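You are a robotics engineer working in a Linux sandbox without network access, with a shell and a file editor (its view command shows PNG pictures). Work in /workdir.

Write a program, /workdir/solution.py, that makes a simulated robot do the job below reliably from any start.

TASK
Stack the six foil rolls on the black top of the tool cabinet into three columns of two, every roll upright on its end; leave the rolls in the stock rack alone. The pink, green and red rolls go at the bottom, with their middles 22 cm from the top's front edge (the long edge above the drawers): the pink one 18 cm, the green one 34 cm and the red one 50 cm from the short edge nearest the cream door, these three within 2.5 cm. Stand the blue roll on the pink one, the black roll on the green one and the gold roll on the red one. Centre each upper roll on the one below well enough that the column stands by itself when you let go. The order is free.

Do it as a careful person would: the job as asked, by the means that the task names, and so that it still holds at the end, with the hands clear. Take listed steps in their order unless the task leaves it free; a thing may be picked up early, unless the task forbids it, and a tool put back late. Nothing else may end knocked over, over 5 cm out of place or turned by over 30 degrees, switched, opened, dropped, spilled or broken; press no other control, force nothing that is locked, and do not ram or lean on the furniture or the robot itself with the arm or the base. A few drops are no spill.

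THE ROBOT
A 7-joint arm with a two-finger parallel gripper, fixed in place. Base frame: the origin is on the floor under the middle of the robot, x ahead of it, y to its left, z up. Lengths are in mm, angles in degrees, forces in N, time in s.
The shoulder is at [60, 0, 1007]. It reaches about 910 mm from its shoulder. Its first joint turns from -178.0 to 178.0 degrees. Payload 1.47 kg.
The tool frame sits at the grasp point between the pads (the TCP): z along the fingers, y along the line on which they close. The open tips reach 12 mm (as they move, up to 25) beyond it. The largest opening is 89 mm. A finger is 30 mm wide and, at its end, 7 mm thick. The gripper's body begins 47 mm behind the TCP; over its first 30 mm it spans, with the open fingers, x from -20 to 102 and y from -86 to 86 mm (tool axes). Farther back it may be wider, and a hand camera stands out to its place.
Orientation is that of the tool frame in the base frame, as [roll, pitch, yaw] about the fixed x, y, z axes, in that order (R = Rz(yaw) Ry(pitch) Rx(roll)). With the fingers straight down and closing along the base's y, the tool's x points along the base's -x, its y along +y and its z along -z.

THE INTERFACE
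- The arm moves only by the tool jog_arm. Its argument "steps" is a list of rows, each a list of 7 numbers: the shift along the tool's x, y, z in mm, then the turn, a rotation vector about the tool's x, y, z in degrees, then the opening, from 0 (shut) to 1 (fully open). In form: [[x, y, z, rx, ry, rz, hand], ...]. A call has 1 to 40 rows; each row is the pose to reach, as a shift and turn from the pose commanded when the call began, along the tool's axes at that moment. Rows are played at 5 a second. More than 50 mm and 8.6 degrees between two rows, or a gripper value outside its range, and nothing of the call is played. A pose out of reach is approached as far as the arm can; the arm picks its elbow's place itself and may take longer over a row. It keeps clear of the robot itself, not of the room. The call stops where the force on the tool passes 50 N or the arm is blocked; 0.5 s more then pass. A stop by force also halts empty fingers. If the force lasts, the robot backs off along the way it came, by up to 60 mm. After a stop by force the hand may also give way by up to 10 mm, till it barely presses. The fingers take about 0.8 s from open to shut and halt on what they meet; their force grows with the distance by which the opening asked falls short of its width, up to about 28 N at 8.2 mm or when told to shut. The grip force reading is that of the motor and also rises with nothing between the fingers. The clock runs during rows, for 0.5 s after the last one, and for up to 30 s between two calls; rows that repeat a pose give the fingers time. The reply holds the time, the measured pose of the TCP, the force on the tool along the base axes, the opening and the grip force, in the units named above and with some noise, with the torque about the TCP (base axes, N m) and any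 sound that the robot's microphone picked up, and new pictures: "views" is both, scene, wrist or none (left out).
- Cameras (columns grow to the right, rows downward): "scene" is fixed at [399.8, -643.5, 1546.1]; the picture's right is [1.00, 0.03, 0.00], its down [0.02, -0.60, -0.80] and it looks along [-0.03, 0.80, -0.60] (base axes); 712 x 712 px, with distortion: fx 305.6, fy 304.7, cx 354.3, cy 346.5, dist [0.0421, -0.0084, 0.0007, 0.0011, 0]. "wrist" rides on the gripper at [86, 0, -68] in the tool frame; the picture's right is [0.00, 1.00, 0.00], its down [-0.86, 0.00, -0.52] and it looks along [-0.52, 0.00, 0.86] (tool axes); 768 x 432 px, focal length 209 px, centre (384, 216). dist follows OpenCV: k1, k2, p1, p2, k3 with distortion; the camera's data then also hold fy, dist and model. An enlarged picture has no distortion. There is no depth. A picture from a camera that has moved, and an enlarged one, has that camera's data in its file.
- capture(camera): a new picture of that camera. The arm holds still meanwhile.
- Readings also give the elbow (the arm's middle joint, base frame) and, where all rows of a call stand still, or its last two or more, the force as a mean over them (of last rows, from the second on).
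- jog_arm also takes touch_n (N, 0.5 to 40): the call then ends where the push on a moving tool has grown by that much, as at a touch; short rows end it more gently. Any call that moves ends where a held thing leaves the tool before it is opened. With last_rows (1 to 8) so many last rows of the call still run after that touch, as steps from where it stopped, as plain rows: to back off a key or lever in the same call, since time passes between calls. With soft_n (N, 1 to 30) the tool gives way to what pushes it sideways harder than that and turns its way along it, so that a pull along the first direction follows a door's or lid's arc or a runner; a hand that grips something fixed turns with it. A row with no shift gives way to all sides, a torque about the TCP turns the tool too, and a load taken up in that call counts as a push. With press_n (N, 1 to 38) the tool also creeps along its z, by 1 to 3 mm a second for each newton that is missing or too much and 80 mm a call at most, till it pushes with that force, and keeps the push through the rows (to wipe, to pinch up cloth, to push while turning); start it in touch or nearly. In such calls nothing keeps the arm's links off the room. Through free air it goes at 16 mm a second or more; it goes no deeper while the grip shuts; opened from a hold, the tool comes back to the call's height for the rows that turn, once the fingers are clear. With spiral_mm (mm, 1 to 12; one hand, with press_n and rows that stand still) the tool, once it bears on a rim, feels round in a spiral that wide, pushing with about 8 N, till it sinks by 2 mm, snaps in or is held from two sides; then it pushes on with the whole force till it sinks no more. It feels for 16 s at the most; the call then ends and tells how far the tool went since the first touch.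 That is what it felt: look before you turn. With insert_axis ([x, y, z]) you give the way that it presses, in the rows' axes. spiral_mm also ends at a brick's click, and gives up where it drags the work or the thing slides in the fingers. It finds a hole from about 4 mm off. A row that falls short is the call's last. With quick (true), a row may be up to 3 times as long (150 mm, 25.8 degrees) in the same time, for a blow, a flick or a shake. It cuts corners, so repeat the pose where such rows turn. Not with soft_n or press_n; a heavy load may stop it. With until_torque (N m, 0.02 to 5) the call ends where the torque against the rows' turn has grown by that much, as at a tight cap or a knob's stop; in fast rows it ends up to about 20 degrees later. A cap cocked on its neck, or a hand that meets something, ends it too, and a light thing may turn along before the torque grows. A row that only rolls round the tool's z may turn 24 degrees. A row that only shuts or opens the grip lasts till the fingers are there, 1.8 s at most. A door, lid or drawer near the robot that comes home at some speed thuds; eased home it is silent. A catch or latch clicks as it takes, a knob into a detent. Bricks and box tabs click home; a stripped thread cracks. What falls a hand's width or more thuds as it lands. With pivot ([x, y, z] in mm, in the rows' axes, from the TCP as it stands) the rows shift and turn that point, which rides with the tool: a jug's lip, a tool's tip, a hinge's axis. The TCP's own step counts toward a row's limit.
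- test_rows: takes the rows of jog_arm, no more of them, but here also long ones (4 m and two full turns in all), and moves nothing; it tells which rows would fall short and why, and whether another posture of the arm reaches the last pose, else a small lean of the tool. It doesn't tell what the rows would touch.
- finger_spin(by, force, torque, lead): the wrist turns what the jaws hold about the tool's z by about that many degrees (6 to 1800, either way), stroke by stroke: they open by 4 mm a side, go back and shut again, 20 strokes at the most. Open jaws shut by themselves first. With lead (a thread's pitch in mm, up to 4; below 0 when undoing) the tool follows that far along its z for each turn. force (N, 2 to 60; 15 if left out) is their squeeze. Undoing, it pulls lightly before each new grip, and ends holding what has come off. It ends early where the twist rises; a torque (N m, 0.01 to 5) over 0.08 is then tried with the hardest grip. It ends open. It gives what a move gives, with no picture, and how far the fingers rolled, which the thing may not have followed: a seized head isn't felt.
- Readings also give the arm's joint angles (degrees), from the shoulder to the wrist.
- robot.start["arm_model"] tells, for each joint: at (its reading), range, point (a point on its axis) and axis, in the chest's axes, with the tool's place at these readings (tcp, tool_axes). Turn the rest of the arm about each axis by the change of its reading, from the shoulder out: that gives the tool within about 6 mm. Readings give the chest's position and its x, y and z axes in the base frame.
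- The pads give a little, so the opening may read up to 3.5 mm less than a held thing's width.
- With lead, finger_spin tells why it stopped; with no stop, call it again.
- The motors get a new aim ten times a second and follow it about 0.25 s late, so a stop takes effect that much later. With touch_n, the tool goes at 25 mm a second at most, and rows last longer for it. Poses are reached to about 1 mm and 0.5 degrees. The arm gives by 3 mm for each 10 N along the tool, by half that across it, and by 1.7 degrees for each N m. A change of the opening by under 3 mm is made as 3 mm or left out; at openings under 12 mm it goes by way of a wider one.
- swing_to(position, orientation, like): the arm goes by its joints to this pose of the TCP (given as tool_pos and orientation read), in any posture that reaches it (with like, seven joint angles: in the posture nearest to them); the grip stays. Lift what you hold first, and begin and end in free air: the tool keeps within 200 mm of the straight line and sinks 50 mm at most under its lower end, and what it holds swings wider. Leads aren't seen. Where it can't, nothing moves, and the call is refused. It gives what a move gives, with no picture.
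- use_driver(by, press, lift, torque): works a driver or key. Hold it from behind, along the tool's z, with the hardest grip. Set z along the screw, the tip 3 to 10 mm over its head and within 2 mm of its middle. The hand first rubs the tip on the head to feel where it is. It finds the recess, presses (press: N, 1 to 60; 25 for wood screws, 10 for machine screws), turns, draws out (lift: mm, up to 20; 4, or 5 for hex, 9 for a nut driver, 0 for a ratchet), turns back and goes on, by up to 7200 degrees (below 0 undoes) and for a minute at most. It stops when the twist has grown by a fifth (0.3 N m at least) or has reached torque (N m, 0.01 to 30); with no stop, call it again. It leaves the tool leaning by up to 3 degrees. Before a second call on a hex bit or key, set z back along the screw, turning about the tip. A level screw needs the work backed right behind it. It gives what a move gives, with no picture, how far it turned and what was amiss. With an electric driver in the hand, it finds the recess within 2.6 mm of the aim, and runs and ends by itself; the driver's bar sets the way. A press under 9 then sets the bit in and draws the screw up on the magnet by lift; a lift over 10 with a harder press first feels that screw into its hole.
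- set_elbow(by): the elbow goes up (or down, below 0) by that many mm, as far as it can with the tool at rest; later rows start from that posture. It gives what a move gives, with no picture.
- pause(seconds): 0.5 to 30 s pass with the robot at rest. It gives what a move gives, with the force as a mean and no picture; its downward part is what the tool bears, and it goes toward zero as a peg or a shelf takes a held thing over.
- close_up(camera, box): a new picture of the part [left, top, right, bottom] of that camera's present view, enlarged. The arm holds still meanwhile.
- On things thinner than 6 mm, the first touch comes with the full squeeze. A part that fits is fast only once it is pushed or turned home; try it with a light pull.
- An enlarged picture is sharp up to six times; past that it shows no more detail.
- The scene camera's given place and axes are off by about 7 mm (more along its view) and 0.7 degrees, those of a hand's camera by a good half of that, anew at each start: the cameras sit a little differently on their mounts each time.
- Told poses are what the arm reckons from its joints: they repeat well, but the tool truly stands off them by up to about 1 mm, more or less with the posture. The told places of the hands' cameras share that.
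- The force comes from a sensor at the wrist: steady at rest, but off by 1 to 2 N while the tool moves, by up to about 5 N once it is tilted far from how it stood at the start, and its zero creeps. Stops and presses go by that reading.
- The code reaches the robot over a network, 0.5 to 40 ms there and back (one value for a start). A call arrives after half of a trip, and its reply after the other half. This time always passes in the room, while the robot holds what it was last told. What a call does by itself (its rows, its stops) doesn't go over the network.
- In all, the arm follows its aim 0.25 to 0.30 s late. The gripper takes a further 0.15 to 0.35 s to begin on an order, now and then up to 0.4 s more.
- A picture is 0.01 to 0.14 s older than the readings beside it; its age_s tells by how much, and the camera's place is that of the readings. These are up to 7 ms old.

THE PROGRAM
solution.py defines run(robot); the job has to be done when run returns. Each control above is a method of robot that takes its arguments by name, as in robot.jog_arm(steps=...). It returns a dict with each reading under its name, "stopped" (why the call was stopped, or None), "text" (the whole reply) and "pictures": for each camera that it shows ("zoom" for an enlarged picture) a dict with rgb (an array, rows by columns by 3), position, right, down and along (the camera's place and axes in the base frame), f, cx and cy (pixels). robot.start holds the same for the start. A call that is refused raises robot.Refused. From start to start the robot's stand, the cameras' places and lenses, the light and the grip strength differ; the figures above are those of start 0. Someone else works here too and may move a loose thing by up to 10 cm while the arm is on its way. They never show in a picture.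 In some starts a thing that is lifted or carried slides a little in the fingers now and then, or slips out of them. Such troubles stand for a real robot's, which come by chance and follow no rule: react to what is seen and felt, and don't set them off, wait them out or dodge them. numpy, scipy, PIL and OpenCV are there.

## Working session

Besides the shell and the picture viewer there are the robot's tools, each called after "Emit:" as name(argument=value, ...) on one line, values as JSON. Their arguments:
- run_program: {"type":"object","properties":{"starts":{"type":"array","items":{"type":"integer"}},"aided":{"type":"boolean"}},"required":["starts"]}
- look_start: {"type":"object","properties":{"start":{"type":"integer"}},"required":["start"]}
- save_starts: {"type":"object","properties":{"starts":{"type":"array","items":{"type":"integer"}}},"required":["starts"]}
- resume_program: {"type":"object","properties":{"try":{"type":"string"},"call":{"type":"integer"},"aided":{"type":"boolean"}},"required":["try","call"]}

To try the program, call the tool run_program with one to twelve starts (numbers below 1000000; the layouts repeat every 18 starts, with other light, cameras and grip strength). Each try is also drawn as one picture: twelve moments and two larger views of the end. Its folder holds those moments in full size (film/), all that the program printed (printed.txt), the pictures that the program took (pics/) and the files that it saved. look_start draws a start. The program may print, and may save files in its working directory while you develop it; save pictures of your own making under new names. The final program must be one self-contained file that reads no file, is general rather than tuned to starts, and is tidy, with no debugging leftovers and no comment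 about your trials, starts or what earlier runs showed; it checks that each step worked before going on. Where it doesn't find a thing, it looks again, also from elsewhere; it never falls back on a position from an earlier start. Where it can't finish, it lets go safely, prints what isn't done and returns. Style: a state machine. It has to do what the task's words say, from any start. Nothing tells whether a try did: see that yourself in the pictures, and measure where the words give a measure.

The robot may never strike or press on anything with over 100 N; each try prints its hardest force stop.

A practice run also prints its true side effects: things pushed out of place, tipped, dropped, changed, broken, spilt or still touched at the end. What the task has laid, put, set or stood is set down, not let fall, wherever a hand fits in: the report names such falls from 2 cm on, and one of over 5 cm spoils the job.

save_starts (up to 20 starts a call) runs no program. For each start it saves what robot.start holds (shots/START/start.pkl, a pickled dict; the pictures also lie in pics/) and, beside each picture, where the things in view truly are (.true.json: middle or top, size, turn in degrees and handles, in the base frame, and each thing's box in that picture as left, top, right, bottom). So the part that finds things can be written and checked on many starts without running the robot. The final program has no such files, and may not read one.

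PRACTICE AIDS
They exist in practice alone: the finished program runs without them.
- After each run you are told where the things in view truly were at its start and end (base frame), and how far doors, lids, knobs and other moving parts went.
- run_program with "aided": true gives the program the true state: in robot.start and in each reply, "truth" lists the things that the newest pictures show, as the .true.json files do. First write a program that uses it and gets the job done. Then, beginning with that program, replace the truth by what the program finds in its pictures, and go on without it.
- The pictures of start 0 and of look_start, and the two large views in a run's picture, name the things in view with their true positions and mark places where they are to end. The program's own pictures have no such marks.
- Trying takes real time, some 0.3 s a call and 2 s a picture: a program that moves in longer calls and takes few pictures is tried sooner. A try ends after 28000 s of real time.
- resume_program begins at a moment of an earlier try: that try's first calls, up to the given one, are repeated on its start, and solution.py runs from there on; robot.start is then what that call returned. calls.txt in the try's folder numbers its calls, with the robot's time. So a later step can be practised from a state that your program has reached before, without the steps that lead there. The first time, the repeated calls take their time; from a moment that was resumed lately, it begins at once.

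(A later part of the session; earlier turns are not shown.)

```bash
cd /workdir && ls -la . dev && cat dev/build.sh && cat dev/head.py && cat dev/vision.py
```

```text
.:
total 96
drwxr-xr-x  8 agent agent  4096 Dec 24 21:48 .
drwxr-xr-x 22 root  root   4096 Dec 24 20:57 ..
drwxr-xr-x  2 agent agent  4096 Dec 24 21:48 __pycache__
drwxr-xr-x  2 agent agent  4096 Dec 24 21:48 dev
drwxr-xr-x  2 agent agent  4096 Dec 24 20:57 pics
drwxr-xr-x 20 agent agent  4096 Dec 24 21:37 runs
drwxr-xr-x 20 agent agent  4096 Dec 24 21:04 shots
-rw-r--r--  1 agent agent 65262 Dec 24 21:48 solution.py
drwxr-xr-x  3 agent agent  4096 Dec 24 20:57 start0

dev:
total 176
drwxr-xr-x 2 agent agent  4096 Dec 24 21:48 .
drwxr-xr-x 8 agent agent  4096 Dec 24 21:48 ..
-rw-r--r-- 1 agent agent  3737 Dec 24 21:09 aided1.py
-rw-r--r-- 1 agent agent  4293 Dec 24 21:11 aided2.py
-rw-r--r-- 1 agent agent  3952 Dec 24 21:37 aided3.py
-rw-r--r-- 1 agent agent   228 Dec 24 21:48 build.sh
-rw-r--r-- 1 agent agent  2276 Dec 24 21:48 head.py
-rw-r--r-- 1 agent agent  1523 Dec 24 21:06 kin.py
-rw-r--r-- 1 agent agent 19806 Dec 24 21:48 machine.py
-rw-r--r-- 1 agent agent   585 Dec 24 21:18 mont.py
-rw-r--r-- 1 agent agent  9554 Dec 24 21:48 motion.py
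-rw-r--r-- 1 agent agent 64098 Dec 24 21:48 sol.py
-rw-r--r-- 1 agent agent  1164 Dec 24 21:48 trace.py
-rw-r--r-- 1 agent agent 18479 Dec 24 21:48 vision.py
-rw-r--r-- 1 agent agent 13983 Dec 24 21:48 world.py
cd /workdir; cat dev/head.py dev/vision.py dev/motion.py dev/world.py dev/machine.py > dev/sol.py; cp dev/sol.py solution.py
[ -n "$1" ] && for f in "$@"; do cat dev/$f.py >> solution.py; done; python3 -m py_compile solution.py
"""Stack six foil rolls on the tool cabinet into three columns of two.

The wrist camera finds the rolls by the card cores in their ends, the black top by its
outline and the cream door by its colour. A state machine then moves one roll at a time,
looks at the result and picks the next move from what it has seen.

Lengths are in mm, angles in degrees, forces in N, all in the robot's base frame.
"""
from collections import Counter
from dataclasses import dataclass
from functools import cached_property, lru_cache
from itertools import islice, product

import cv2
import numpy as np
from scipy.ndimage import gaussian_filter1d
from scipy.optimize import least_squares
from scipy.spatial.transform import Rotation

# The job: lower roll, upper roll, distance from the short edge nearest the door.
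COLUMNS = (("pink", "blue", 180.0), ("green", "black", 340.0), ("red", "gold", 500.0))
FROM_FRONT = 220.0
COLOURS = tuple(name for column in COLUMNS for name in column[:2])

# The things.
ROLL_LENGTH = 125.0
ROLL_RADII = (22.0, 37.0)
CORE_INNER, CORE_OUTER = 12.7, 15.7
RIM_WIDTH = 5.0          # how far the top's rim stands out beyond its dark area

# The hand. Tilted outward by TILT it reaches far, and its camera looks straight down.
TILT = 35.0
OPEN_WIDTH = 89.0
PALM_DEPTH = 47.0

# The way of working.
LIFT = 30.0              # room under a carried roll
ROOMY, TIGHT = 16.0, 5.0  # the clearance that is sought, and the least that will do
FREE_SPEED, CARRY_SPEED = 160.0, 90.0
MAX_TROUBLES, MAX_PLANS = 15, 60

UP = np.array([0.0, 0.0, 1.0])


class Trouble(Exception):
    """A step did not work; the robot makes itself safe, looks again and goes on."""


class Stuck(Exception):
    """There is no way to go on."""


def unit(vectors):
    return vectors / (np.linalg.norm(vectors, axis=-1, keepdims=True) + 1e-9)


def heading_vector(angle):
    return np.array([np.cos(np.radians(angle)), np.sin(np.radians(angle)), 0.0])


def heading_of(vector):
    return float(np.degrees(np.arctan2(vector[1], vector[0])))


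def wrapped(angle):
    return (angle + 180.0) % 360.0 - 180.0


def apart(a, b):
    """The level distance between two points."""
    return float(np.linalg.norm((a - b)[:2]))


def at_height(point, z):
    return np.array([point[0], point[1], z])


# ---------------------------------------------------------------- seeing

class View:
    """A wrist picture, its pose corrected by the mount's error (turn in degrees, shift)."""

    def __init__(self, picture, mount):
        told = np.column_stack([picture["right"], picture["down"], picture["along"]])
        self.picture = picture
        self.axes = told @ Rotation.from_rotvec(mount[:3], degrees=True).as_matrix()
        self.origin = np.asarray(picture["position"]) + told @ mount[3:]
        self.focal = picture["f"]
        self.centre = np.array([picture["cx"], picture["cy"]]) - 0.5

    @cached_property
    def rgb(self):
        """The picture, balanced so that most of it is grey."""
        rgb = self.picture["rgb"].astype(np.float32)
        some = cv2.resize(rgb, None, fx=0.125, fy=0.125, interpolation=cv2.INTER_AREA).reshape(-1, 3)
        some = some[(some.max(1) < 250) & (some.min(1) > 15)]
        return rgb / np.median(some / some.mean(1, keepdims=True), axis=0) if len(some) else rgb

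    def project(self, points):
        local = (points - self.origin) @ self.axes
        return self.centre + self.focal * local[..., :2] / np.maximum(local[..., 2:], 1e-3)

    def rays(self, pixels):
        flat = (pixels - self.centre) / self.focal
        return np.concatenate([flat, np.ones_like(flat[..., :1])], -1) @ self.axes.T

    def on_level(self, pixels, z):
        rays = self.rays(pixels)
        return self.origin + rays * (z - self.origin[2]) / np.minimum(rays[..., 2:], -0.05)

    def shows(self, points, border=0):
        pixels = self.project(points)
        return ((pixels >= border) & (pixels < np.array(self.rgb.shape[1::-1]) - border)).all(-1)

    def sample(self, points):
        """The picture's colours at a two-dimensional array of points."""
        pixels = np.clip(self.project(points), -10, 2000).astype(np.float32)
        return cv2.remap(self.rgb, pixels[..., 0], pixels[..., 1],
                         cv2.INTER_CUBIC, borderMode=cv2.BORDER_REPLICATE).clip(0)


@dataclass
class Sighting:
    """The upper end of an upright roll in one picture."""
    colour: str
    point: np.ndarray    # its middle, on the level that was searched
    pixel: np.ndarray
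    height: float        # its height as judged from the core's apparent size
    stretch: float       # 1 where the end is level, more where it leans toward the camera
    radius: float
    quality: float


def level_grid(middle, half, pitch):
    steps = np.arange(-half, half + pitch / 2, pitch)
    x, y = np.meshgrid(middle[0] + steps, middle[1] + steps)
    return np.stack([x, y, np.full_like(x, middle[2])], -1)


def ring_candidates(view, middle, half, pitch=1.5):
    """Places on a level where the edges run round in a circle of the core's size."""
    grid = level_grid(middle, half, pitch)
    image = cv2.GaussianBlur(view.sample(grid), (0, 0), 0.8)
    gx = cv2.Sobel(image, cv2.CV_32F, 1, 0) / 8
    gy = cv2.Sobel(image, cv2.CV_32F, 0, 1) / 8
    tensor = cv2.GaussianBlur(np.dstack([(gx * gx - gy * gy).sum(2), (2 * gx * gy).sum(2),
                                         (gx * gx + gy * gy).sum(2)]), (0, 0), 0.8)
    weight = view.shows(grid) / (tensor[..., 2] + np.float32(12.0))
    reach = int(CORE_OUTER / pitch) + 3
    x, y = np.meshgrid(*[np.arange(-reach, reach + 1) * pitch] * 2)
    band = np.exp(-0.5 * ((np.hypot(x, y) - (CORE_INNER + CORE_OUTER) / 2) / 2.0) ** 4)
    band /= band.sum()
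    angle = 2 * np.arctan2(y, x)
    score = (cv2.filter2D(tensor[..., 0] * weight, -1, band * np.cos(angle))
             + cv2.filter2D(tensor[..., 1] * weight, -1, band * np.sin(angle)))
    peaks = (score > 0.4) & (score == cv2.dilate(score, np.ones((15, 15))))
    return grid[peaks][np.argsort(-score[peaks])][:30]


def polar_patch(view, point, radii):
    angles = np.linspace(0, 2 * np.pi, 48, endpoint=False)
    spokes = np.column_stack([np.cos(angles), np.sin(angles), 0 * angles])
    return spokes[:, :2], view.sample(point + spokes[:, None] * radii[:, None])


def fit_core(view, point):
    """Fit the core's two edges.

    Gives the middle, the relative size across the line of sight, the stretch along it,
    and the share of spokes that agree.
    """
    point = np.array(point, float)
    nominal = np.array([CORE_INNER, CORE_OUTER])
    radii = np.arange(5.0, 26.0, 0.2)
    blur = max(0.35, 0.35 * np.linalg.norm(point - view.origin) / view.focal) / 0.2

    def rises(patch, edges, blur):
        """Along each spoke: the step from hole to card, and that from card to foil."""
        slope = gaussian_filter1d(patch, blur, axis=1, order=1)
        card, foil = (patch[:, np.abs(radii - r).argmin()] for r in (edges.mean(), edges[1] + 3))
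        brighter = unit(card) * ((foil - card) * unit(card)).sum(1, keepdims=True).clip(0)
        return [(slope * unit(change)[:, None]).sum(2).clip(0) for change in (card, foil - card - brighter)]

    def fit_of(edges):
        return np.prod([np.sqrt(rise[:, np.abs(radii - edge).argmin()]).mean()
                        for rise, edge in zip(rises(patch, edges, max(blur, 3.5)), edges)])

    spokes, patch = polar_patch(view, point, radii)
    edges = max((nominal * scale for scale in np.arange(0.82, 1.19, 0.04)), key=fit_of)
    for window in (2.2, 1.8, 1.4, 1.4):
        spokes, patch = polar_patch(view, point, radii)
        oval = 2 * (spokes @ unit((point - view.origin)[:2])) ** 2 - 1
        rows, misses, weights = [], [], []
        for k, rise in enumerate(rises(patch, edges, blur)):
            offset = radii - edges[k]
            near = np.abs(offset) <= window
            peak = rise[:, near].max(1) + 1e-6
            sharp = (rise[:, near] / peak[:, None]) ** 8 + 1e-9
            misses.append(sharp @ offset[near] / sharp.sum(1))
            weights.append(np.minimum(peak / (np.median(peak) + 0.1), 1.0))
            rows.append(np.column_stack([spokes, np.tile(np.eye(2)[k], (len(spokes), 1)), oval]))
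        rows, misses, weights = np.vstack(rows), np.concatenate(misses), np.concatenate(weights)
        trust = weights
        for _ in range(4):
            step = np.linalg.lstsq(rows * trust[:, None], misses * trust, rcond=None)[0]
            left = misses - rows @ step
            trust = weights / np.hypot(1, left / 0.4)
        point[:2] += step[:2].clip(-window, window)
        edges = (edges + step[2:4]).clip(8.0, 22.0)
    agree = np.mean((np.abs(left) < 0.7) & (weights > 0.2)) * (1.0 < edges[1] - edges[0] < 7.5)
    across, along = edges.mean() - step[4], edges.mean() + step[4]
    return point, across / nominal.mean(), along / across, float(agree)


def foil_colours(colours):
    """For each coloured foil, which of these white-balanced colours could be it."""
    hsv = cv2.cvtColor(colours.astype(np.float32).reshape(1, -1, 3) / 255, cv2.COLOR_RGB2HSV)
    hue, saturation, _ = np.moveaxis(hsv.reshape(colours.shape), -1, 0)
    return {
        "gold": (hue > 30) & (hue < 68) & (saturation > 0.4),
        "green": (hue > 105) & (hue < 175) & (saturation > 0.4),
        "blue": (hue > 200) & (hue < 250) & (saturation > 0.5),
        "red": ((hue > 335) | (hue < 15)) & (saturation > 0.7),
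        "pink": (hue > 300) & (saturation > 0.15) & (saturation <= 0.7),
    }


def name_colour(face, core):
    """The foil's colour, from the colours round a roll's end and that of its core."""
    vivid = np.ptp(face, axis=1) > 0.2 * core.max()
    votes = {name: (fits & vivid).mean() for name, fits in foil_colours(face).items()}
    votes["black"] = np.mean(~vivid & (face.max(1) < 0.7 * core.max()))
    name = max(votes, key=votes.get)
    return name if votes[name] > 0.45 else None


def read_end(view, guess):
    """Measure the roll's end that is near the guess, if there is one."""
    point, scale, stretch, quality = fit_core(view, guess)
    if quality < 0.6 or not 0.85 < scale < 1.18 or not 0.8 < stretch < 1.15 or not view.shows(point, 6):
        return None
    radii = np.arange(0.0, 40.0, 0.5)
    _, patch = polar_patch(view, point, radii * scale)
    profile = np.median(patch, axis=0)
    hole = profile[radii < CORE_INNER - 3].mean(0)
    core = profile[np.abs(radii - (CORE_INNER + CORE_OUTER) / 2) < 0.8].mean(0)
    if core.sum() < 1.15 * hole.sum() or core[0] < 1.05 * core[2]:
        return None
    colour = name_colour(patch[:, (radii > CORE_OUTER + 3) & (radii < ROLL_RADII[0] + 1)].mean(1), core)
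    if colour is None:
        return None
    edge = np.median(np.linalg.norm(gaussian_filter1d(patch, 1.5, axis=1, order=1), axis=2), axis=0)
    outer = (radii >= ROLL_RADII[0]) & (radii <= ROLL_RADII[1])
    height = view.origin[2] + (point[2] - view.origin[2]) / scale
    return Sighting(colour, point, view.project(point), height, stretch,
                    radii[outer][edge[outer].argmax()], quality)


def find_ends(view, middle, half):
    """All roll ends that lie on the level of `middle`, up to `half` from it."""
    found = (read_end(view, guess) for guess in ring_candidates(view, middle, half))
    return distinct([end for end in found if end])


def distinct(ends):
    kept = []
    for end in sorted(ends, key=lambda e: -e.quality):
        if all(np.linalg.norm(end.pixel - other.pixel) > 6 for other in kept):
            kept.append(end)
    return kept


def find_group(view):
    """The most varied group of upright rolls at one height, that height being unknown."""
    ends = []
    for depth in np.geomspace(170, 480, 9):
        ends += find_ends(view, view.origin - depth * UP, 1.5 * depth)
    ends = distinct(ends)
    best = {}
    for seed in ends:
        place = view.on_level(seed.pixel, seed.height)
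        group = {}
        for end in sorted(ends, key=lambda e: -np.linalg.norm(e.pixel - seed.pixel)):
            near = np.linalg.norm(view.on_level(end.pixel, seed.height) - place) < 450
            if near and abs(end.height - seed.height) < 0.1 * (view.origin[2] - seed.height):
                group[end.colour] = end
        if len(group) > len(best):
            best = group
    if not best:
        return {}
    z = np.median([end.height for end in best.values()])
    return {name: view.on_level(end.pixel, z) for name, end in best.items()}


def calibrate(records, places):
    """Fit the camera mount's error and the rolls' places to (picture, colour, pixel) records."""
    names = list(places)

    def misses(x):
        points = dict(zip(names, x[6:].reshape(-1, 3)))
        seen = [View(picture, x[:6]).project(points[name]) - pixel for picture, name, pixel in records]
        heights = x[8::3]
        return np.concatenate([np.ravel(seen) / 0.4, x[:3] / 1.0, x[3:6] / 8.0,
                               (heights - heights.mean()) / 1.0])

    x = np.concatenate([np.zeros(6), *(places[name] for name in names)])
    for loss, scale in (("soft_l1", 3.0), ("cauchy", 2.0)):
        x = least_squares(misses, x, loss=loss, f_scale=scale, x_scale="jac", max_nfev=60).x
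    error = 0.4 * np.median(np.abs(misses(x)[:2 * len(records)]))
    return x[:6], dict(zip(names, x[6:].reshape(-1, 3))), error


@dataclass
class Top:
    """The black top: `along` runs with its long edges, `across` from the front to the back."""
    middle: np.ndarray
    along: np.ndarray
    across: np.ndarray
    half: np.ndarray

    def local(self, points):
        return (points - self.middle) @ np.column_stack([self.along, self.across])

    def point(self, along, across):
        return self.middle + along * self.along + across * self.across

    def inside(self, points):
        """How far the points are inside the top's outline."""
        return (self.half - np.abs(self.local(points))).min(-1)


def find_top(view, feet, shoulder):
    """The dark rectangle that the rolls with these feet stand on, if all its edges show."""
    pitch = 2.0
    grid = level_grid(np.mean(feet, axis=0), 640, pitch)
    grey = cv2.GaussianBlur(view.sample(grid).mean(2), (0, 0), 1.0)
    distance = np.min([np.linalg.norm(grid - foot, axis=2) for foot in feet], axis=0)
    around = (distance > 40) & (distance < 90)
    dark = view.shows(grid) & (grey < 1.5 * np.median(grey[around]))
    dark = cv2.morphologyEx(dark.astype(np.uint8), cv2.MORPH_OPEN, np.ones((7, 7), np.uint8))
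    _, labels = cv2.connectedComponents(dark)
    if not dark[around].any():
        return None
    region = grid[labels == np.bincount(labels[around & (dark > 0)]).argmax()]

    def cover(angle):
        counts, edges = np.histogram(region @ heading_vector(angle), 260,
                                     range=np.array([-650, 650]) + region.mean(0) @ heading_vector(angle))
        return gaussian_filter1d(counts.astype(float), 1.0), edges

    angle = max(np.arange(0.0, 90.0, 1.0),
                key=lambda a: sum((np.diff(cover(a + turn)[0]) ** 2).sum() for turn in (0, 90)))
    spans = []
    for turn in (0, 90):
        counts, edges = cover(angle + turn)
        full = np.flatnonzero(counts > 0.4 * counts.max())
        spans.append([edges[full[0]], edges[full[-1] + 1]])
    spans = np.array(spans)

    for _ in range(2):
        axes = [heading_vector(angle), heading_vector(angle + 90)]
        middle = spans[0].mean() * axes[0] + spans[1].mean() * axes[1] + grid[0, 0, 2] * UP
        half = np.diff(spans)[:, 0] / 2
        twist = []
        for k in (0, 1):
            for side, sign in enumerate((-1, 1)):
                run = np.cross(UP, sign * axes[k])
                line = fit_edge(view, middle + sign * half[k] * axes[k], sign * axes[k], run, half[1 - k])
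                if line is None:
                    return None
                spans[k, side] += sign * line[0]
                twist.append((-np.degrees(line[1]), half[1 - k] ** 3))
        middle = spans[0].mean() * axes[0] + spans[1].mean() * axes[1] + grid[0, 0, 2] * UP
        half = np.diff(spans)[:, 0] / 2
        angle += np.average([t for t, _ in twist], weights=[w for _, w in twist])
        spans = np.array([middle @ heading_vector(angle + 90 * k) + np.array([-1, 1]) * half[k]
                          for k in (0, 1)])
    across = heading_vector(angle + 90 * half.argmin())
    across *= np.sign(across @ (middle - shoulder))
    return Top(middle, np.cross(across, UP), across, np.sort(half)[::-1])


def fit_edge(view, middle, outward, run, half):
    """Offset and slope of the line at which the black gives way to the rim."""
    stations = np.linspace(-half + 20, half - 20, 60)
    offsets = np.arange(-30.0, 30.0, 0.5)
    points = middle + stations[:, None, None] * run + offsets[:, None] * outward
    colours = gaussian_filter1d(view.sample(points), 1.5, axis=1)
    grey = colours.mean(2)
    black = np.median(grey[:, :24])
    bright = grey > 1.5 * black
    first = bright.argmax(1)
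    plain = np.ptp(colours[:, :24].mean(1) - np.median(colours[:, :24], axis=(0, 1)), axis=1) < 0.3 * black
    good = bright.any(1) & (first > 24) & plain & view.shows(points).all(1)
    if good.sum() < 15:
        return None
    x, y = stations[good], offsets[first[good]]
    line = least_squares(lambda p: p[0] + p[1] * x / half - y, [np.median(y), 0.0], loss="cauchy").x
    if np.sum(np.abs(line[0] + line[1] * x / half - y) < 2.5) < 15:
        return None
    return line[0], line[1] / half


def find_lying(view, top, colour, radius, hidden):
    """The middle and axis of a roll that lies on the top; `hidden` are solids in the way."""
    pitch = 2.0
    grid = top.point(*(steps[..., None] for steps in np.meshgrid(
        *(np.arange(-half - 30, half + 30, pitch) for half in top.half)))) + radius * UP
    pixels = view.project(grid)
    blocked = np.zeros(view.rgb.shape[:2], np.uint8)
    for solid in hidden:
        ahead = solid[(solid - view.origin) @ view.axes[:, 2] > 10]
        if len(ahead) > 2:
            cv2.fillConvexPoly(blocked, cv2.convexHull(view.project(ahead).astype(np.int32)), 1)
    blocked = cv2.remap(cv2.dilate(blocked, np.ones((7, 7), np.uint8)), pixels.astype(np.float32), None,
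                        cv2.INTER_NEAREST, borderValue=1) > 0
    on_mat = ~blocked & (top.inside(view.on_level(pixels, top.middle[2])) > 8)
    if on_mat.sum() < 2000:
        return None
    image = cv2.GaussianBlur(view.sample(grid), (0, 0), 1.0)
    grey, chroma = image.mean(2), np.ptp(image, axis=2)
    mat = np.median(grey[on_mat])
    label = on_mat & (grey > 1.9 * mat)
    if colour == "black":
        foil = on_mat * (chroma < 0.3 * mat) * np.clip((0.88 - grey / mat) / 0.2, 0, 1)
    else:
        foil = foil_colours(image)[colour] & (chroma > 0.2 * mat) & ~blocked & (top.inside(grid) > 0)
    evidence = np.maximum(foil, label).astype(np.float32)

    x, y = np.meshgrid(*[np.arange(-45, 46) * pitch] * 2)
    angles = np.radians(np.arange(0, 180, 5))
    scores = []
    for angle in angles:
        beyond = np.maximum(np.abs(x * np.cos(angle) + y * np.sin(angle)) - ROLL_LENGTH / 2,
                            np.abs(y * np.cos(angle) - x * np.sin(angle)) - radius)
        body, border = beyond < 0, (beyond > 3) & (beyond < 14)
        score = cv2.filter2D(evidence, -1, body / body.sum() - 0.6 * border / border.sum())
        scores.append(score * (cv2.filter2D(foil.astype(np.float32), -1, body / body.sum()) > 0.2))
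    scores = np.array(scores) * (top.inside(grid) > radius - 10)
    if scores.max() < 0.3:
        return None
    best = grid[np.unravel_index(scores.argmax(), scores.shape)[1:]]
    weights = (scores - 0.92 * scores.max()).clip(0) * (np.linalg.norm(grid - best, axis=2) < 30)
    angle = np.angle(weights.sum((1, 2)) @ np.exp(2j * angles)) / 2
    middle = np.average(grid.reshape(-1, 3), axis=0, weights=weights.sum(0).ravel())
    return middle, np.cos(angle) * top.along + np.sin(angle) * top.across


def cream_on_sides(view, top):
    """How much cream paint shows beyond the top's ends: against `along`, and with it."""
    image = cv2.GaussianBlur(view.picture["rgb"].astype(np.float32), (0, 0), 2.0)[::4, ::4]
    light = image.min(2)
    white = np.median(image[(light > np.percentile(light, 60)) & (image.max(2) < 250)], axis=0)
    red, green, blue = np.moveaxis(image / white + 1e-3, 2, 0)
    cream = (red > 0.55) & (np.abs(green / red - 0.985) < 0.045) & (np.abs(blue / red - 0.82) < 0.09)
    cream = cv2.erode(cream.astype(np.uint8), np.ones((3, 3), np.uint8)) > 0
    pixels = 4.0 * np.argwhere(cream)[:, ::-1]
    along = top.local(view.on_level(pixels, top.middle[2]))[:, 0]
    return np.array([np.sum(along < -top.half[0]), np.sum(along > top.half[0])])
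```

```bash
cd /workdir && cat dev/motion.py && cat dev/world.py
```

```text
# ---------------------------------------------------------------- shapes and poses

def aim(heading, tilt=TILT):
    """The hand with its camera toward the heading and its fingers tilted that way from straight down."""
    return Rotation.from_euler("ZYX", [heading, -tilt, 180.0], degrees=True)


@dataclass
class Pose:
    point: np.ndarray
    turn: Rotation

    def raised(self, by):
        return Pose(self.point + by * UP, self.turn)

    def place(self, points):
        return self.point + self.turn.apply(points)

    def gap(self, other):
        return np.linalg.norm(other.point - self.point), np.degrees((self.turn.inv() * other.turn).magnitude())

    def toward(self, other, share):
        turn = Rotation.from_rotvec(share * (self.turn.inv() * other.turn).as_rotvec())
        return Pose(self.point + share * (other.point - self.point), self.turn * turn)


def along_path(poses):
    """Poses at short steps on the straight legs between these."""
    steps = [poses[0]]
    for start, end in zip(poses, poses[1:]):
        distance, angle = start.gap(end)
        count = int(max(distance / 18, angle / 7)) + 1
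        steps += [start.toward(end, (k + 1) / count) for k in range(count)]
    return steps


@lru_cache
def hand_parts(width):
    """Points on the boxes that enclose fingers, links, body, camera and wrist, in the tool's axes."""
    half = width / 2
    paired = [((-15, 15), (half, half + 12), (-25, 21)),
              ((-14, 14), (half - 5, half + 25), (-50, -25)),
              ((-10, 10), (50, 56 + 0.68 * half), (-95, -47))]
    boxes = paired + [(x, (-y[1], -y[0]), z) for x, y, z in paired] + [
        ((-21, 21), (-52, 52), (-80, -PALM_DEPTH)), ((-36, 36), (-52, 52), (-145, -80)),
        ((-65, -30), (-20, 20), (-122, -78)), ((70, 104), (-18, 18), (-88, -48)),
        ((-45, 45), (-55, 55), (-290, -145)), ((-125, -45), (-65, 65), (-295, -200))]
    parts = []
    for box in boxes:
        spacing = 20 if box[2][0] > -200 else 36
        ticks = [np.linspace(low, high, int(np.ceil((high - low) / spacing)) + 1) for low, high in box]
        points = np.array(list(product(*ticks)))
        parts.append(points[(np.isclose(points[..., None], np.array(box))).any((1, 2))])
    return parts


@dataclass
class Roll:
    middle: np.ndarray
    axis: np.ndarray
    radius: float

    @property
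    def upright(self):
        return self.axis[2] > 0.7

    @property
    def end(self):
        return self.middle + self.axis * ROLL_LENGTH / 2

    @property
    def foot(self):
        return self.middle - self.axis * ROLL_LENGTH / 2

    def surface(self):
        side = unit(np.cross(self.axis, [0.3, 0.5, 0.8]))
        angles = np.linspace(0, 2 * np.pi, 14, endpoint=False)[:, None]
        ring = self.radius * (np.cos(angles) * side + np.sin(angles) * np.cross(self.axis, side))
        return np.vstack([ring + centre for centre in np.linspace(self.foot, self.end, 5)])

    def distance(self, points):
        """The least distance from the points to the roll; below 0 where one is inside."""
        offsets = points - self.middle
        axial = offsets @ self.axis
        radial = np.sqrt(np.maximum((offsets * offsets).sum(-1) - axial * axial, 0)) - self.radius
        axial = np.abs(axial) - ROLL_LENGTH / 2
        return (np.hypot(radial.clip(0), axial.clip(0)) + np.minimum(np.maximum(radial, axial), 0)).min()


@dataclass
class Hold:
    """How a roll sits in the hand: the hand's tilt at which it is plumb, and its upper end in the tool's axes."""
    tilt: float
    end: np.ndarray
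    radius: float

    @classmethod
    def planned(cls, tilt, radius, spare):
        """As deep as leaves `spare` between the roll's edge and the palm."""
        angle = np.radians(abs(tilt))
        depth = (PALM_DEPTH - spare - radius * np.sin(angle)) / np.cos(angle)
        return cls(tilt, aim(0, tilt).inv().apply(depth * UP), radius)

    @property
    def axis(self):
        return aim(0, self.tilt).inv().apply(UP)

    @property
    def depth(self):
        return float(self.end @ self.axis)

    @property
    def roll(self):
        return Roll(self.end - self.axis * ROLL_LENGTH / 2, self.axis, self.radius)

    def pose(self, foot, heading):
        turn = aim(heading, self.tilt)
        return Pose(foot + ROLL_LENGTH * UP - turn.apply(self.end), turn)


def first_good(options, clearance):
    """The first option with ample clearance, else the one with the most if that will do."""
    best, most = None, TIGHT
    for option in options:
        room = clearance(option)
        if room >= ROOMY:
            return option
        if room > most + (1.0 if best is not None else 0.0):
            best, most = option, room
    return best


# ---------------------------------------------------------------- moving

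class Arm:
    """Moves in the base frame, each checked against the readings."""

    def __init__(self, robot):
        self.robot = robot
        self.reading = robot.start
        self.opening = 1.0
        model = robot.start["arm_model"]
        joints, forward = np.array(model["point"]), -np.array(model["axis"][6])
        self.shoulder = np.array(robot.start["chest position"]) + joints[1]
        self.span = np.linalg.norm(joints[3] - joints[1]) + np.linalg.norm(joints[5] - joints[3])
        wrist = joints[5] - model["tcp"]
        self.wrist_back = abs(wrist @ forward)
        self.wrist_aside = np.linalg.norm(np.cross(wrist, forward))

    @property
    def pose(self):
        return Pose(np.array(self.reading["tool_pos"]),
                    Rotation.from_euler("xyz", self.reading["orientation"], degrees=True))

    @property
    def heading(self):
        return heading_of(self.pose.turn.apply([0, 1, 0])) + 90.0

    @property
    def width(self):
        return self.reading["gripper_width"]

    @property
    def holding(self):
        return self.opening == 0.0 and 35.0 < self.width < 80.0

    def bearing(self, point):
        return heading_of(point - self.shoulder)

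    def reaches(self, pose):
        forward = pose.turn.apply(UP)
        wrist = pose.point - self.wrist_back * forward - self.shoulder
        axial = wrist @ forward
        aside = np.linalg.norm(wrist - axial * forward) - self.wrist_aside
        return 200.0 < np.hypot(axial, aside) < self.span - 25.0

    def pulled_in(self, pose):
        """The pose, brought toward the shoulder until it is in reach."""
        inward = -heading_vector(self.bearing(pose.point))
        nearer = (Pose(pose.point + by * inward, pose.turn) for by in range(0, 400, 10))
        return next((other for other in nearer if self.reaches(other)), pose)

    def rows(self, poses):
        here = self.pose
        back = here.turn.inv()
        return [[*map(float, back.apply(pose.point - here.point)),
                 *map(float, (back * pose.turn).as_rotvec(degrees=True)), self.opening] for pose in poses]

    def jog(self, rows, **options):
        self.reading = self.robot.jog_arm(steps=rows, views="none", **options)
        return self.reading["stopped"]

    def move(self, goal, speed=FREE_SPEED):
        """Go straight to the pose, easing in and out."""
        here = self.pose
        distance, angle = here.gap(goal)
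        if distance < 0.8 and angle < 0.8:
            return
        count = int(max(distance / speed * 5, angle / speed * 30)) + 2
        if count > 38:
            self.move(here.toward(goal, 0.5), speed)
            self.move(goal, speed)
            return
        shares = np.append(np.linspace(0, 1, count + 1)[1:], 1.0)
        stopped = self.jog(self.rows([here.toward(goal, s * s * (3 - 2 * s)) for s in shares]))
        distance, angle = self.pose.gap(goal)
        if stopped or distance > 10 or angle > 4:
            raise Trouble(f"the arm did not get there ({stopped})")

    def feel(self, goal, speed, force):
        """Go slowly toward the pose; tells whether something was touched on the way."""
        here = self.pose
        count = min(int(here.gap(goal)[0] / speed * 5) + 1, 40)
        steps = [here.toward(goal, (k + 1) / count) for k in range(count)]
        return bool(self.jog(self.rows(steps), touch_n=force))

    def can_follow(self, poses):
        return "every row is in reach" in self.robot.test_rows(steps=self.rows(poses))["text"]

    def grip(self, opening):
        self.opening = opening
        self.jog([[0.0] * 6 + [opening]] * 2)

    def untwist(self):
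        """Roll the hand until its camera faces away from the shoulder, unwinding the last joint."""
        twist = self.bearing(self.pose.point) - self.heading
        twist += 360 * round((self.reading["joint angles"][6] - twist) / 360)
        count = int(abs(twist) / 18) + 1
        if self.jog([[0.0] * 5 + [-twist * (k + 1) / count, self.opening] for k in range(count)]):
            raise Trouble("the hand could not be turned")

    def settle_elbow(self):
        """Bring the elbow into the upright plane through shoulder and hand, if it is far from it."""
        joints, pose = self.reading["joint angles"], self.pose
        like = [self.bearing(pose.point), joints[1], 0.0, joints[3], 0.0, joints[5], 0.0]
        if abs(joints[0] - like[0]) > 20:
            try:
                self.reading = self.robot.swing_to(position=self.reading["tool_pos"], like=like,
                                                   orientation=self.reading["orientation"])
            except self.robot.Refused:
                pass

    def picture(self):
        return self.robot.capture(camera="wrist")["pictures"]["wrist"]


# ---------------------------------------------------------------- knowing and planning

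class Scene:
    """What is known of the top and the rolls, and the moves that fit in between them."""

    def __init__(self, arm, top, door_side, rolls):
        self.arm = arm
        self.top = top
        self.rolls = rolls
        self.radii = {name: roll.radius for name, roll in rolls.items()}
        self.goals = {lower: top.point(door_side * (top.half[0] + RIM_WIDTH - distance),
                                       FROM_FRONT - top.half[1] - RIM_WIDTH)
                      for lower, _, distance in COLUMNS}
        self.tries = Counter()

    @property
    def z(self):
        return self.top.middle[2]

    def stand(self, name, foot):
        self.rolls[name] = Roll(foot + UP * ROLL_LENGTH / 2, UP, self.radii.get(name, ROLL_RADII[1]))

    def note(self, view, held=None):
        """Take in the upright rolls that a picture shows; gives their names."""
        ends = []
        for z in self.z + ROLL_LENGTH * np.array([1, 2]):
            if view.origin[2] - z > 45:
                half = min(1.6 * (view.origin[2] - z), self.top.half[0] + 60)
                middle = self.top.middle if half > 300 else view.origin
                ends += find_ends(view, at_height(middle, z), max(half, 60))
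        seen = set()
        for end in sorted(ends, key=lambda e: -e.quality):
            if end.colour in seen or end.colour == held or self.top.inside(end.point) < 10:
                continue
            seen.add(end.colour)
            slant = apart(end.point, view.origin) / (view.origin[2] - end.point[2])
            known = self.rolls.get(end.colour)
            self.radii.setdefault(end.colour, end.radius)
            if (known is None or not known.upright or slant < 0.5
                    or np.linalg.norm(known.end - end.point) > 6 * (1 + slant)):
                self.stand(end.colour, end.point - ROLL_LENGTH * UP)
        for name in seen:
            roll = self.rolls[name]
            if roll.foot[2] > self.z + 60 and not any(self.load_on(other) == name for other in self.rolls):
                hidden = [other for other in self.rolls if other not in seen and other != held
                          and self.rolls[other].foot[2] < self.z + 60
                          and apart(self.rolls[other].middle, roll.middle) < 130]
                if hidden:
                    below = min(hidden, key=lambda other: apart(self.rolls[other].middle, roll.middle))
                    self.stand(below, at_height(roll.foot, self.z))
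        return seen

    def note_lying(self, view, pose, name):
        """Look for this roll on its side, in a picture taken at this pose; tells whether it was found."""
        radius = self.radii.get(name, np.mean(ROLL_RADII))
        hidden = [pose.place(part) for part in hand_parts(OPEN_WIDTH)[:7]]
        hidden += [roll.surface() for other, roll in self.rolls.items() if other != name]
        found = find_lying(view, self.top, name, radius, hidden)
        if found:
            self.rolls[name] = Roll(*found, radius)
        return bool(found)

    def load_on(self, name):
        """The roll that stands on this one, if any."""
        below = self.rolls[name]
        return next((other for other, roll in self.rolls.items() if below.upright and roll.upright
                     and other != name and np.linalg.norm(roll.foot - below.end) < below.radius), None)

    def placed(self, lower):
        roll = self.rolls.get(lower)
        return (roll is not None and roll.upright
                and np.linalg.norm(roll.foot - self.goals[lower]) < (9 if self.tries[lower] < 3 else 16))

    def stacked(self, lower, upper):
        return (self.placed(lower) and self.load_on(lower) == upper and apart(
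            self.rolls[upper].foot, self.rolls[lower].end) < (6 if self.tries[upper] < 3 else 12))

    def undone(self):
        left = [f"the {lower} roll is not in its place" for lower, _, _ in COLUMNS if not self.placed(lower)]
        return left + [f"the {upper} roll is not centred on the {lower} one"
                       for lower, upper, _ in COLUMNS if not self.stacked(lower, upper)]

    def wanted_moves(self):
        """(roll, where its foot is to go, the roll that bears it) for each move that would help, best first."""
        def nearest_first(moves):
            return sorted(moves, key=lambda move: self.top.local(self.rolls[move[0]].middle)[1])

        standing = [name for name, roll in self.rolls.items() if roll.upright]
        free = [name for name in standing if not self.load_on(name)]
        lowers, uppers, in_the_way = [], [], []
        for lower, upper, _ in COLUMNS:
            if lower not in standing or self.stacked(lower, upper):
                continue
            if not self.placed(lower):
                if lower in free:
                    lowers.append((lower, self.goals[lower], None))
                places = [self.goals[lower], self.rolls[lower].foot]
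            else:
                if upper in free and self.load_on(lower) in (None, upper):
                    uppers.append((upper, self.rolls[lower].end, lower))
                places = [self.rolls[name].foot for name in (lower, upper) if name in standing]
            in_the_way += [name for name in free if name != lower
                           and min(apart(self.rolls[name].foot, place) for place in places) < 110]
        lying = [(name, None, None) for name in self.rolls if name not in standing]
        aside = [(name, None, None) for name in dict.fromkeys(in_the_way)]
        return lying + nearest_first(lowers) + nearest_first(uppers) + nearest_first(aside)

    def clearance(self, poses, width, ignore=(), hold=None):
        """The least room for the hand, and the roll that it holds, along a path."""
        steps = along_path(poses)
        if not all(self.arm.reaches(step) for step in steps):
            return -np.inf
        shape = np.vstack(hand_parts(round(width)))
        hand = np.vstack([step.place(shape) for step in steps])
        along, across = np.abs(self.top.local(hand)[:, 0]), self.top.local(hand)[:, 1]
        beside = along[across > -self.top.half[1] - 50]
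        over_rim = self.top.inside(hand) < 8
        rooms = [self.top.half[1] + 25 - across.max(), self.top.half[0] + 85 - beside.max(initial=0),
                 (hand[:, 2] - self.z - 15 * over_rim).min() * 4]
        if hold:
            shape = hold.roll.surface()
            hand = np.vstack([hand] + [step.place(shape) for step in steps])
        return min(rooms + [roll.distance(hand) for name, roll in self.rolls.items() if name not in ignore])

    def overhead(self, pose):
        """Above the pose and above all rolls, as nearly as the arm reaches."""
        highest = max([self.z + ROLL_LENGTH] + [roll.end[2] for roll in self.rolls.values()])
        z = max(highest + 60, self.z + ROLL_LENGTH + 130, pose.point[2])
        return self.arm.pulled_in(Pose(at_height(pose.point, z), pose.turn))

    def way_down(self, pose, rise=75.0):
        return [self.overhead(pose.raised(rise)), pose.raised(rise), pose]

    def headings(self, point):
        return [self.arm.bearing(point) + turn for turn in (0, 12, -12, 25, -25, 40, -40, 55, -55, 70, -70)]

    def spots(self, near, name):
        """Free places to stand a roll, the nearest first."""
        grid = [self.top.point(*local) for local in product(
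            *(np.linspace(60 - half, half - 60, int(half / 22)) for half in self.top.half))]
        taken = [*self.goals.values(), *(roll.middle for other, roll in self.rolls.items() if other != name)]
        return sorted((spot for spot in grid if apart(spot, self.arm.shoulder) < 680
                       and min(apart(spot, other) for other in taken) > 115), key=lambda spot: apart(spot, near))

    def plan_grasps(self, name):
        """A hold and a heading with which the upright roll can be taken, for each tilt that has one."""
        roll = self.rolls[name]
        for tilt in (TILT, TILT + 12, TILT + 24, TILT - 15):
            for spare in (6.0, 14.0):
                hold = Hold.planned(tilt, roll.radius, spare)
                heading = first_good(self.headings(roll.foot), lambda h: self.clearance(
                    self.way_down(hold.pose(roll.foot, h)), OPEN_WIDTH, [name]))
                if heading is not None:
                    yield hold, heading
                    break

    def plan_route(self, name, hold, start, heading, goal, bearer):
        """Stations (foot, heading) from `start` to just over `goal`, low where there is room."""
        def room_at_goal(h):
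            landing = hold.pose(goal, h)
            return min(self.clearance(self.way_down(landing), OPEN_WIDTH, [name]),
                       self.clearance([landing], 2 * hold.radius, [name, bearer], hold))

        last = first_good(self.headings(goal), room_at_goal)
        if last is None:
            return None
        over = goal + LIFT * UP
        shifting = apart(start, goal) < 25 and start[2] > goal[2] - 10
        entry = over - 70 * heading_vector(last) if bearer and not shifting else over
        above_all = max(roll.end[2] for other, roll in self.rolls.items() if other != name or len(self.rolls) == 1)

        def routes():
            vias = [self.top.point(*local) for local in product(
                *(np.linspace(45 - half, half - 45, int(half / 25)) for half in self.top.half))]
            vias.sort(key=lambda via: apart(start, via) + 1.5 * apart(via, entry))
            direct = apart(start, entry)
            near = [via for via in vias if apart(start, via) + apart(via, entry) < direct + 260]
            for via in ([start] + near[:60] if direct < 220 or not bearer else near[:60] + [start]):
                share = apart(start, via) / (apart(start, via) + apart(via, entry) + 1e-6)
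                turned = heading + share * wrapped(last - heading)
                yield [(at_height(via, start[2]), turned), (at_height(via, max(start[2], entry[2])), turned),
                       (at_height(entry, max(start[2], entry[2])), last), (entry, last), (over, last)]

        def lofty():
            z = max(above_all + LIFT, start[2], entry[2])
            yield [(at_height(start, z), heading), (at_height(entry, z), last), (entry, last), (over, last)]

        def room(route):
            poses = [hold.pose(*station) for station in [(start, heading)] + route]
            return self.clearance(poses, 2 * hold.radius, [name], hold)

        route = first_good(routes(), room) or first_good(lofty(), room)
        if route is None:
            return None
        stations = [(start, heading)] + route
        return [b for a, b in zip(stations, route) if np.linalg.norm(b[0] - a[0]) > 1 or b is route[-1]]

    def plan_move(self, name, goal, bearer):
        """A checked move of an upright roll; with no goal, to a free spot."""
        foot = self.rolls[name].foot
        for hold, heading in self.plan_grasps(name):
            for place in [goal] if goal is not None else self.spots(foot, name)[:12]:
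                if apart(place, foot) > 30 or goal is not None:
                    if self.plan_route(name, hold, foot + LIFT * UP, heading, place, bearer):
                        return Move(name, hold, heading, place, bearer)
        return None

    def plan_standing_up(self, name):
        """Take a lying roll near one end, turn that end up in the air and bring it over a free spot."""
        roll = self.rolls[name]
        bearing = self.arm.bearing(roll.middle)
        headings = sorted((bearing + wrapped(heading_of(sign * roll.axis) - bearing) for sign in (1, -1)),
                          key=lambda h: abs(h - bearing))
        spots = [spot for spot in self.spots(roll.middle, name) if apart(spot, self.arm.shoulder) < 620]
        for lean, heading, tilt in product((0, 15, -15, 30, -30), headings, (45, 35, 55)):
            if abs(heading - bearing) > 125:
                continue
            axis = heading_vector(heading)
            hold = Hold.planned(tilt - 90, roll.radius, 10.0)
            turn = Rotation.from_rotvec(lean * axis, degrees=True) * aim(heading, tilt)
            end = roll.middle - axis * ROLL_LENGTH / 2
            for rise in (4.0, 9.0, 14.0):
                grasp = Pose(end + hold.depth * axis + rise * UP, turn)
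                if self.clearance(self.way_down(grasp), OPEN_WIDTH, [name]) > TIGHT:
                    break
            else:
                continue
            hold = Hold(hold.tilt, turn.inv().apply(end - grasp.point), roll.radius)
            side = 1 if heading >= bearing else -1

            def paths():
                for height, spot, twist in product((130, 190, 250), spots[:30:2], (120, 95, 145)):
                    last = self.arm.bearing(spot) + side * twist
                    over = hold.pose(spot + LIFT * UP, last)
                    aloft = Pose(at_height(over.point, self.z + height), over.turn)
                    yield spot, last, [grasp, Pose(at_height(grasp.point, self.z + height), turn),
                                       Pose(aloft.point, turn), aloft, over]

            def fits(spot, last, path):
                return (self.clearance(self.way_down(hold.pose(spot, last)), OPEN_WIDTH, [name]) > 10
                        and self.clearance(path[1:], 2 * roll.radius, [name], hold) > 10
                        and self.clearance(path[:2], 2 * roll.radius, [name], hold) > -3)

            for spot, last, path in islice((option for option in paths() if fits(*option)), 6):
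                if self.arm.can_follow(self.way_down(grasp) + path[1:]):
                    return Move(name, hold, last, spot, None, path)
        return None


@dataclass
class Move:
    name: str
    hold: Hold
    heading: float
    goal: np.ndarray
    bearer: str = None       # the roll that is to bear this one
    path: list = None        # for a lying roll: the poses from the grasp to over the goal
```

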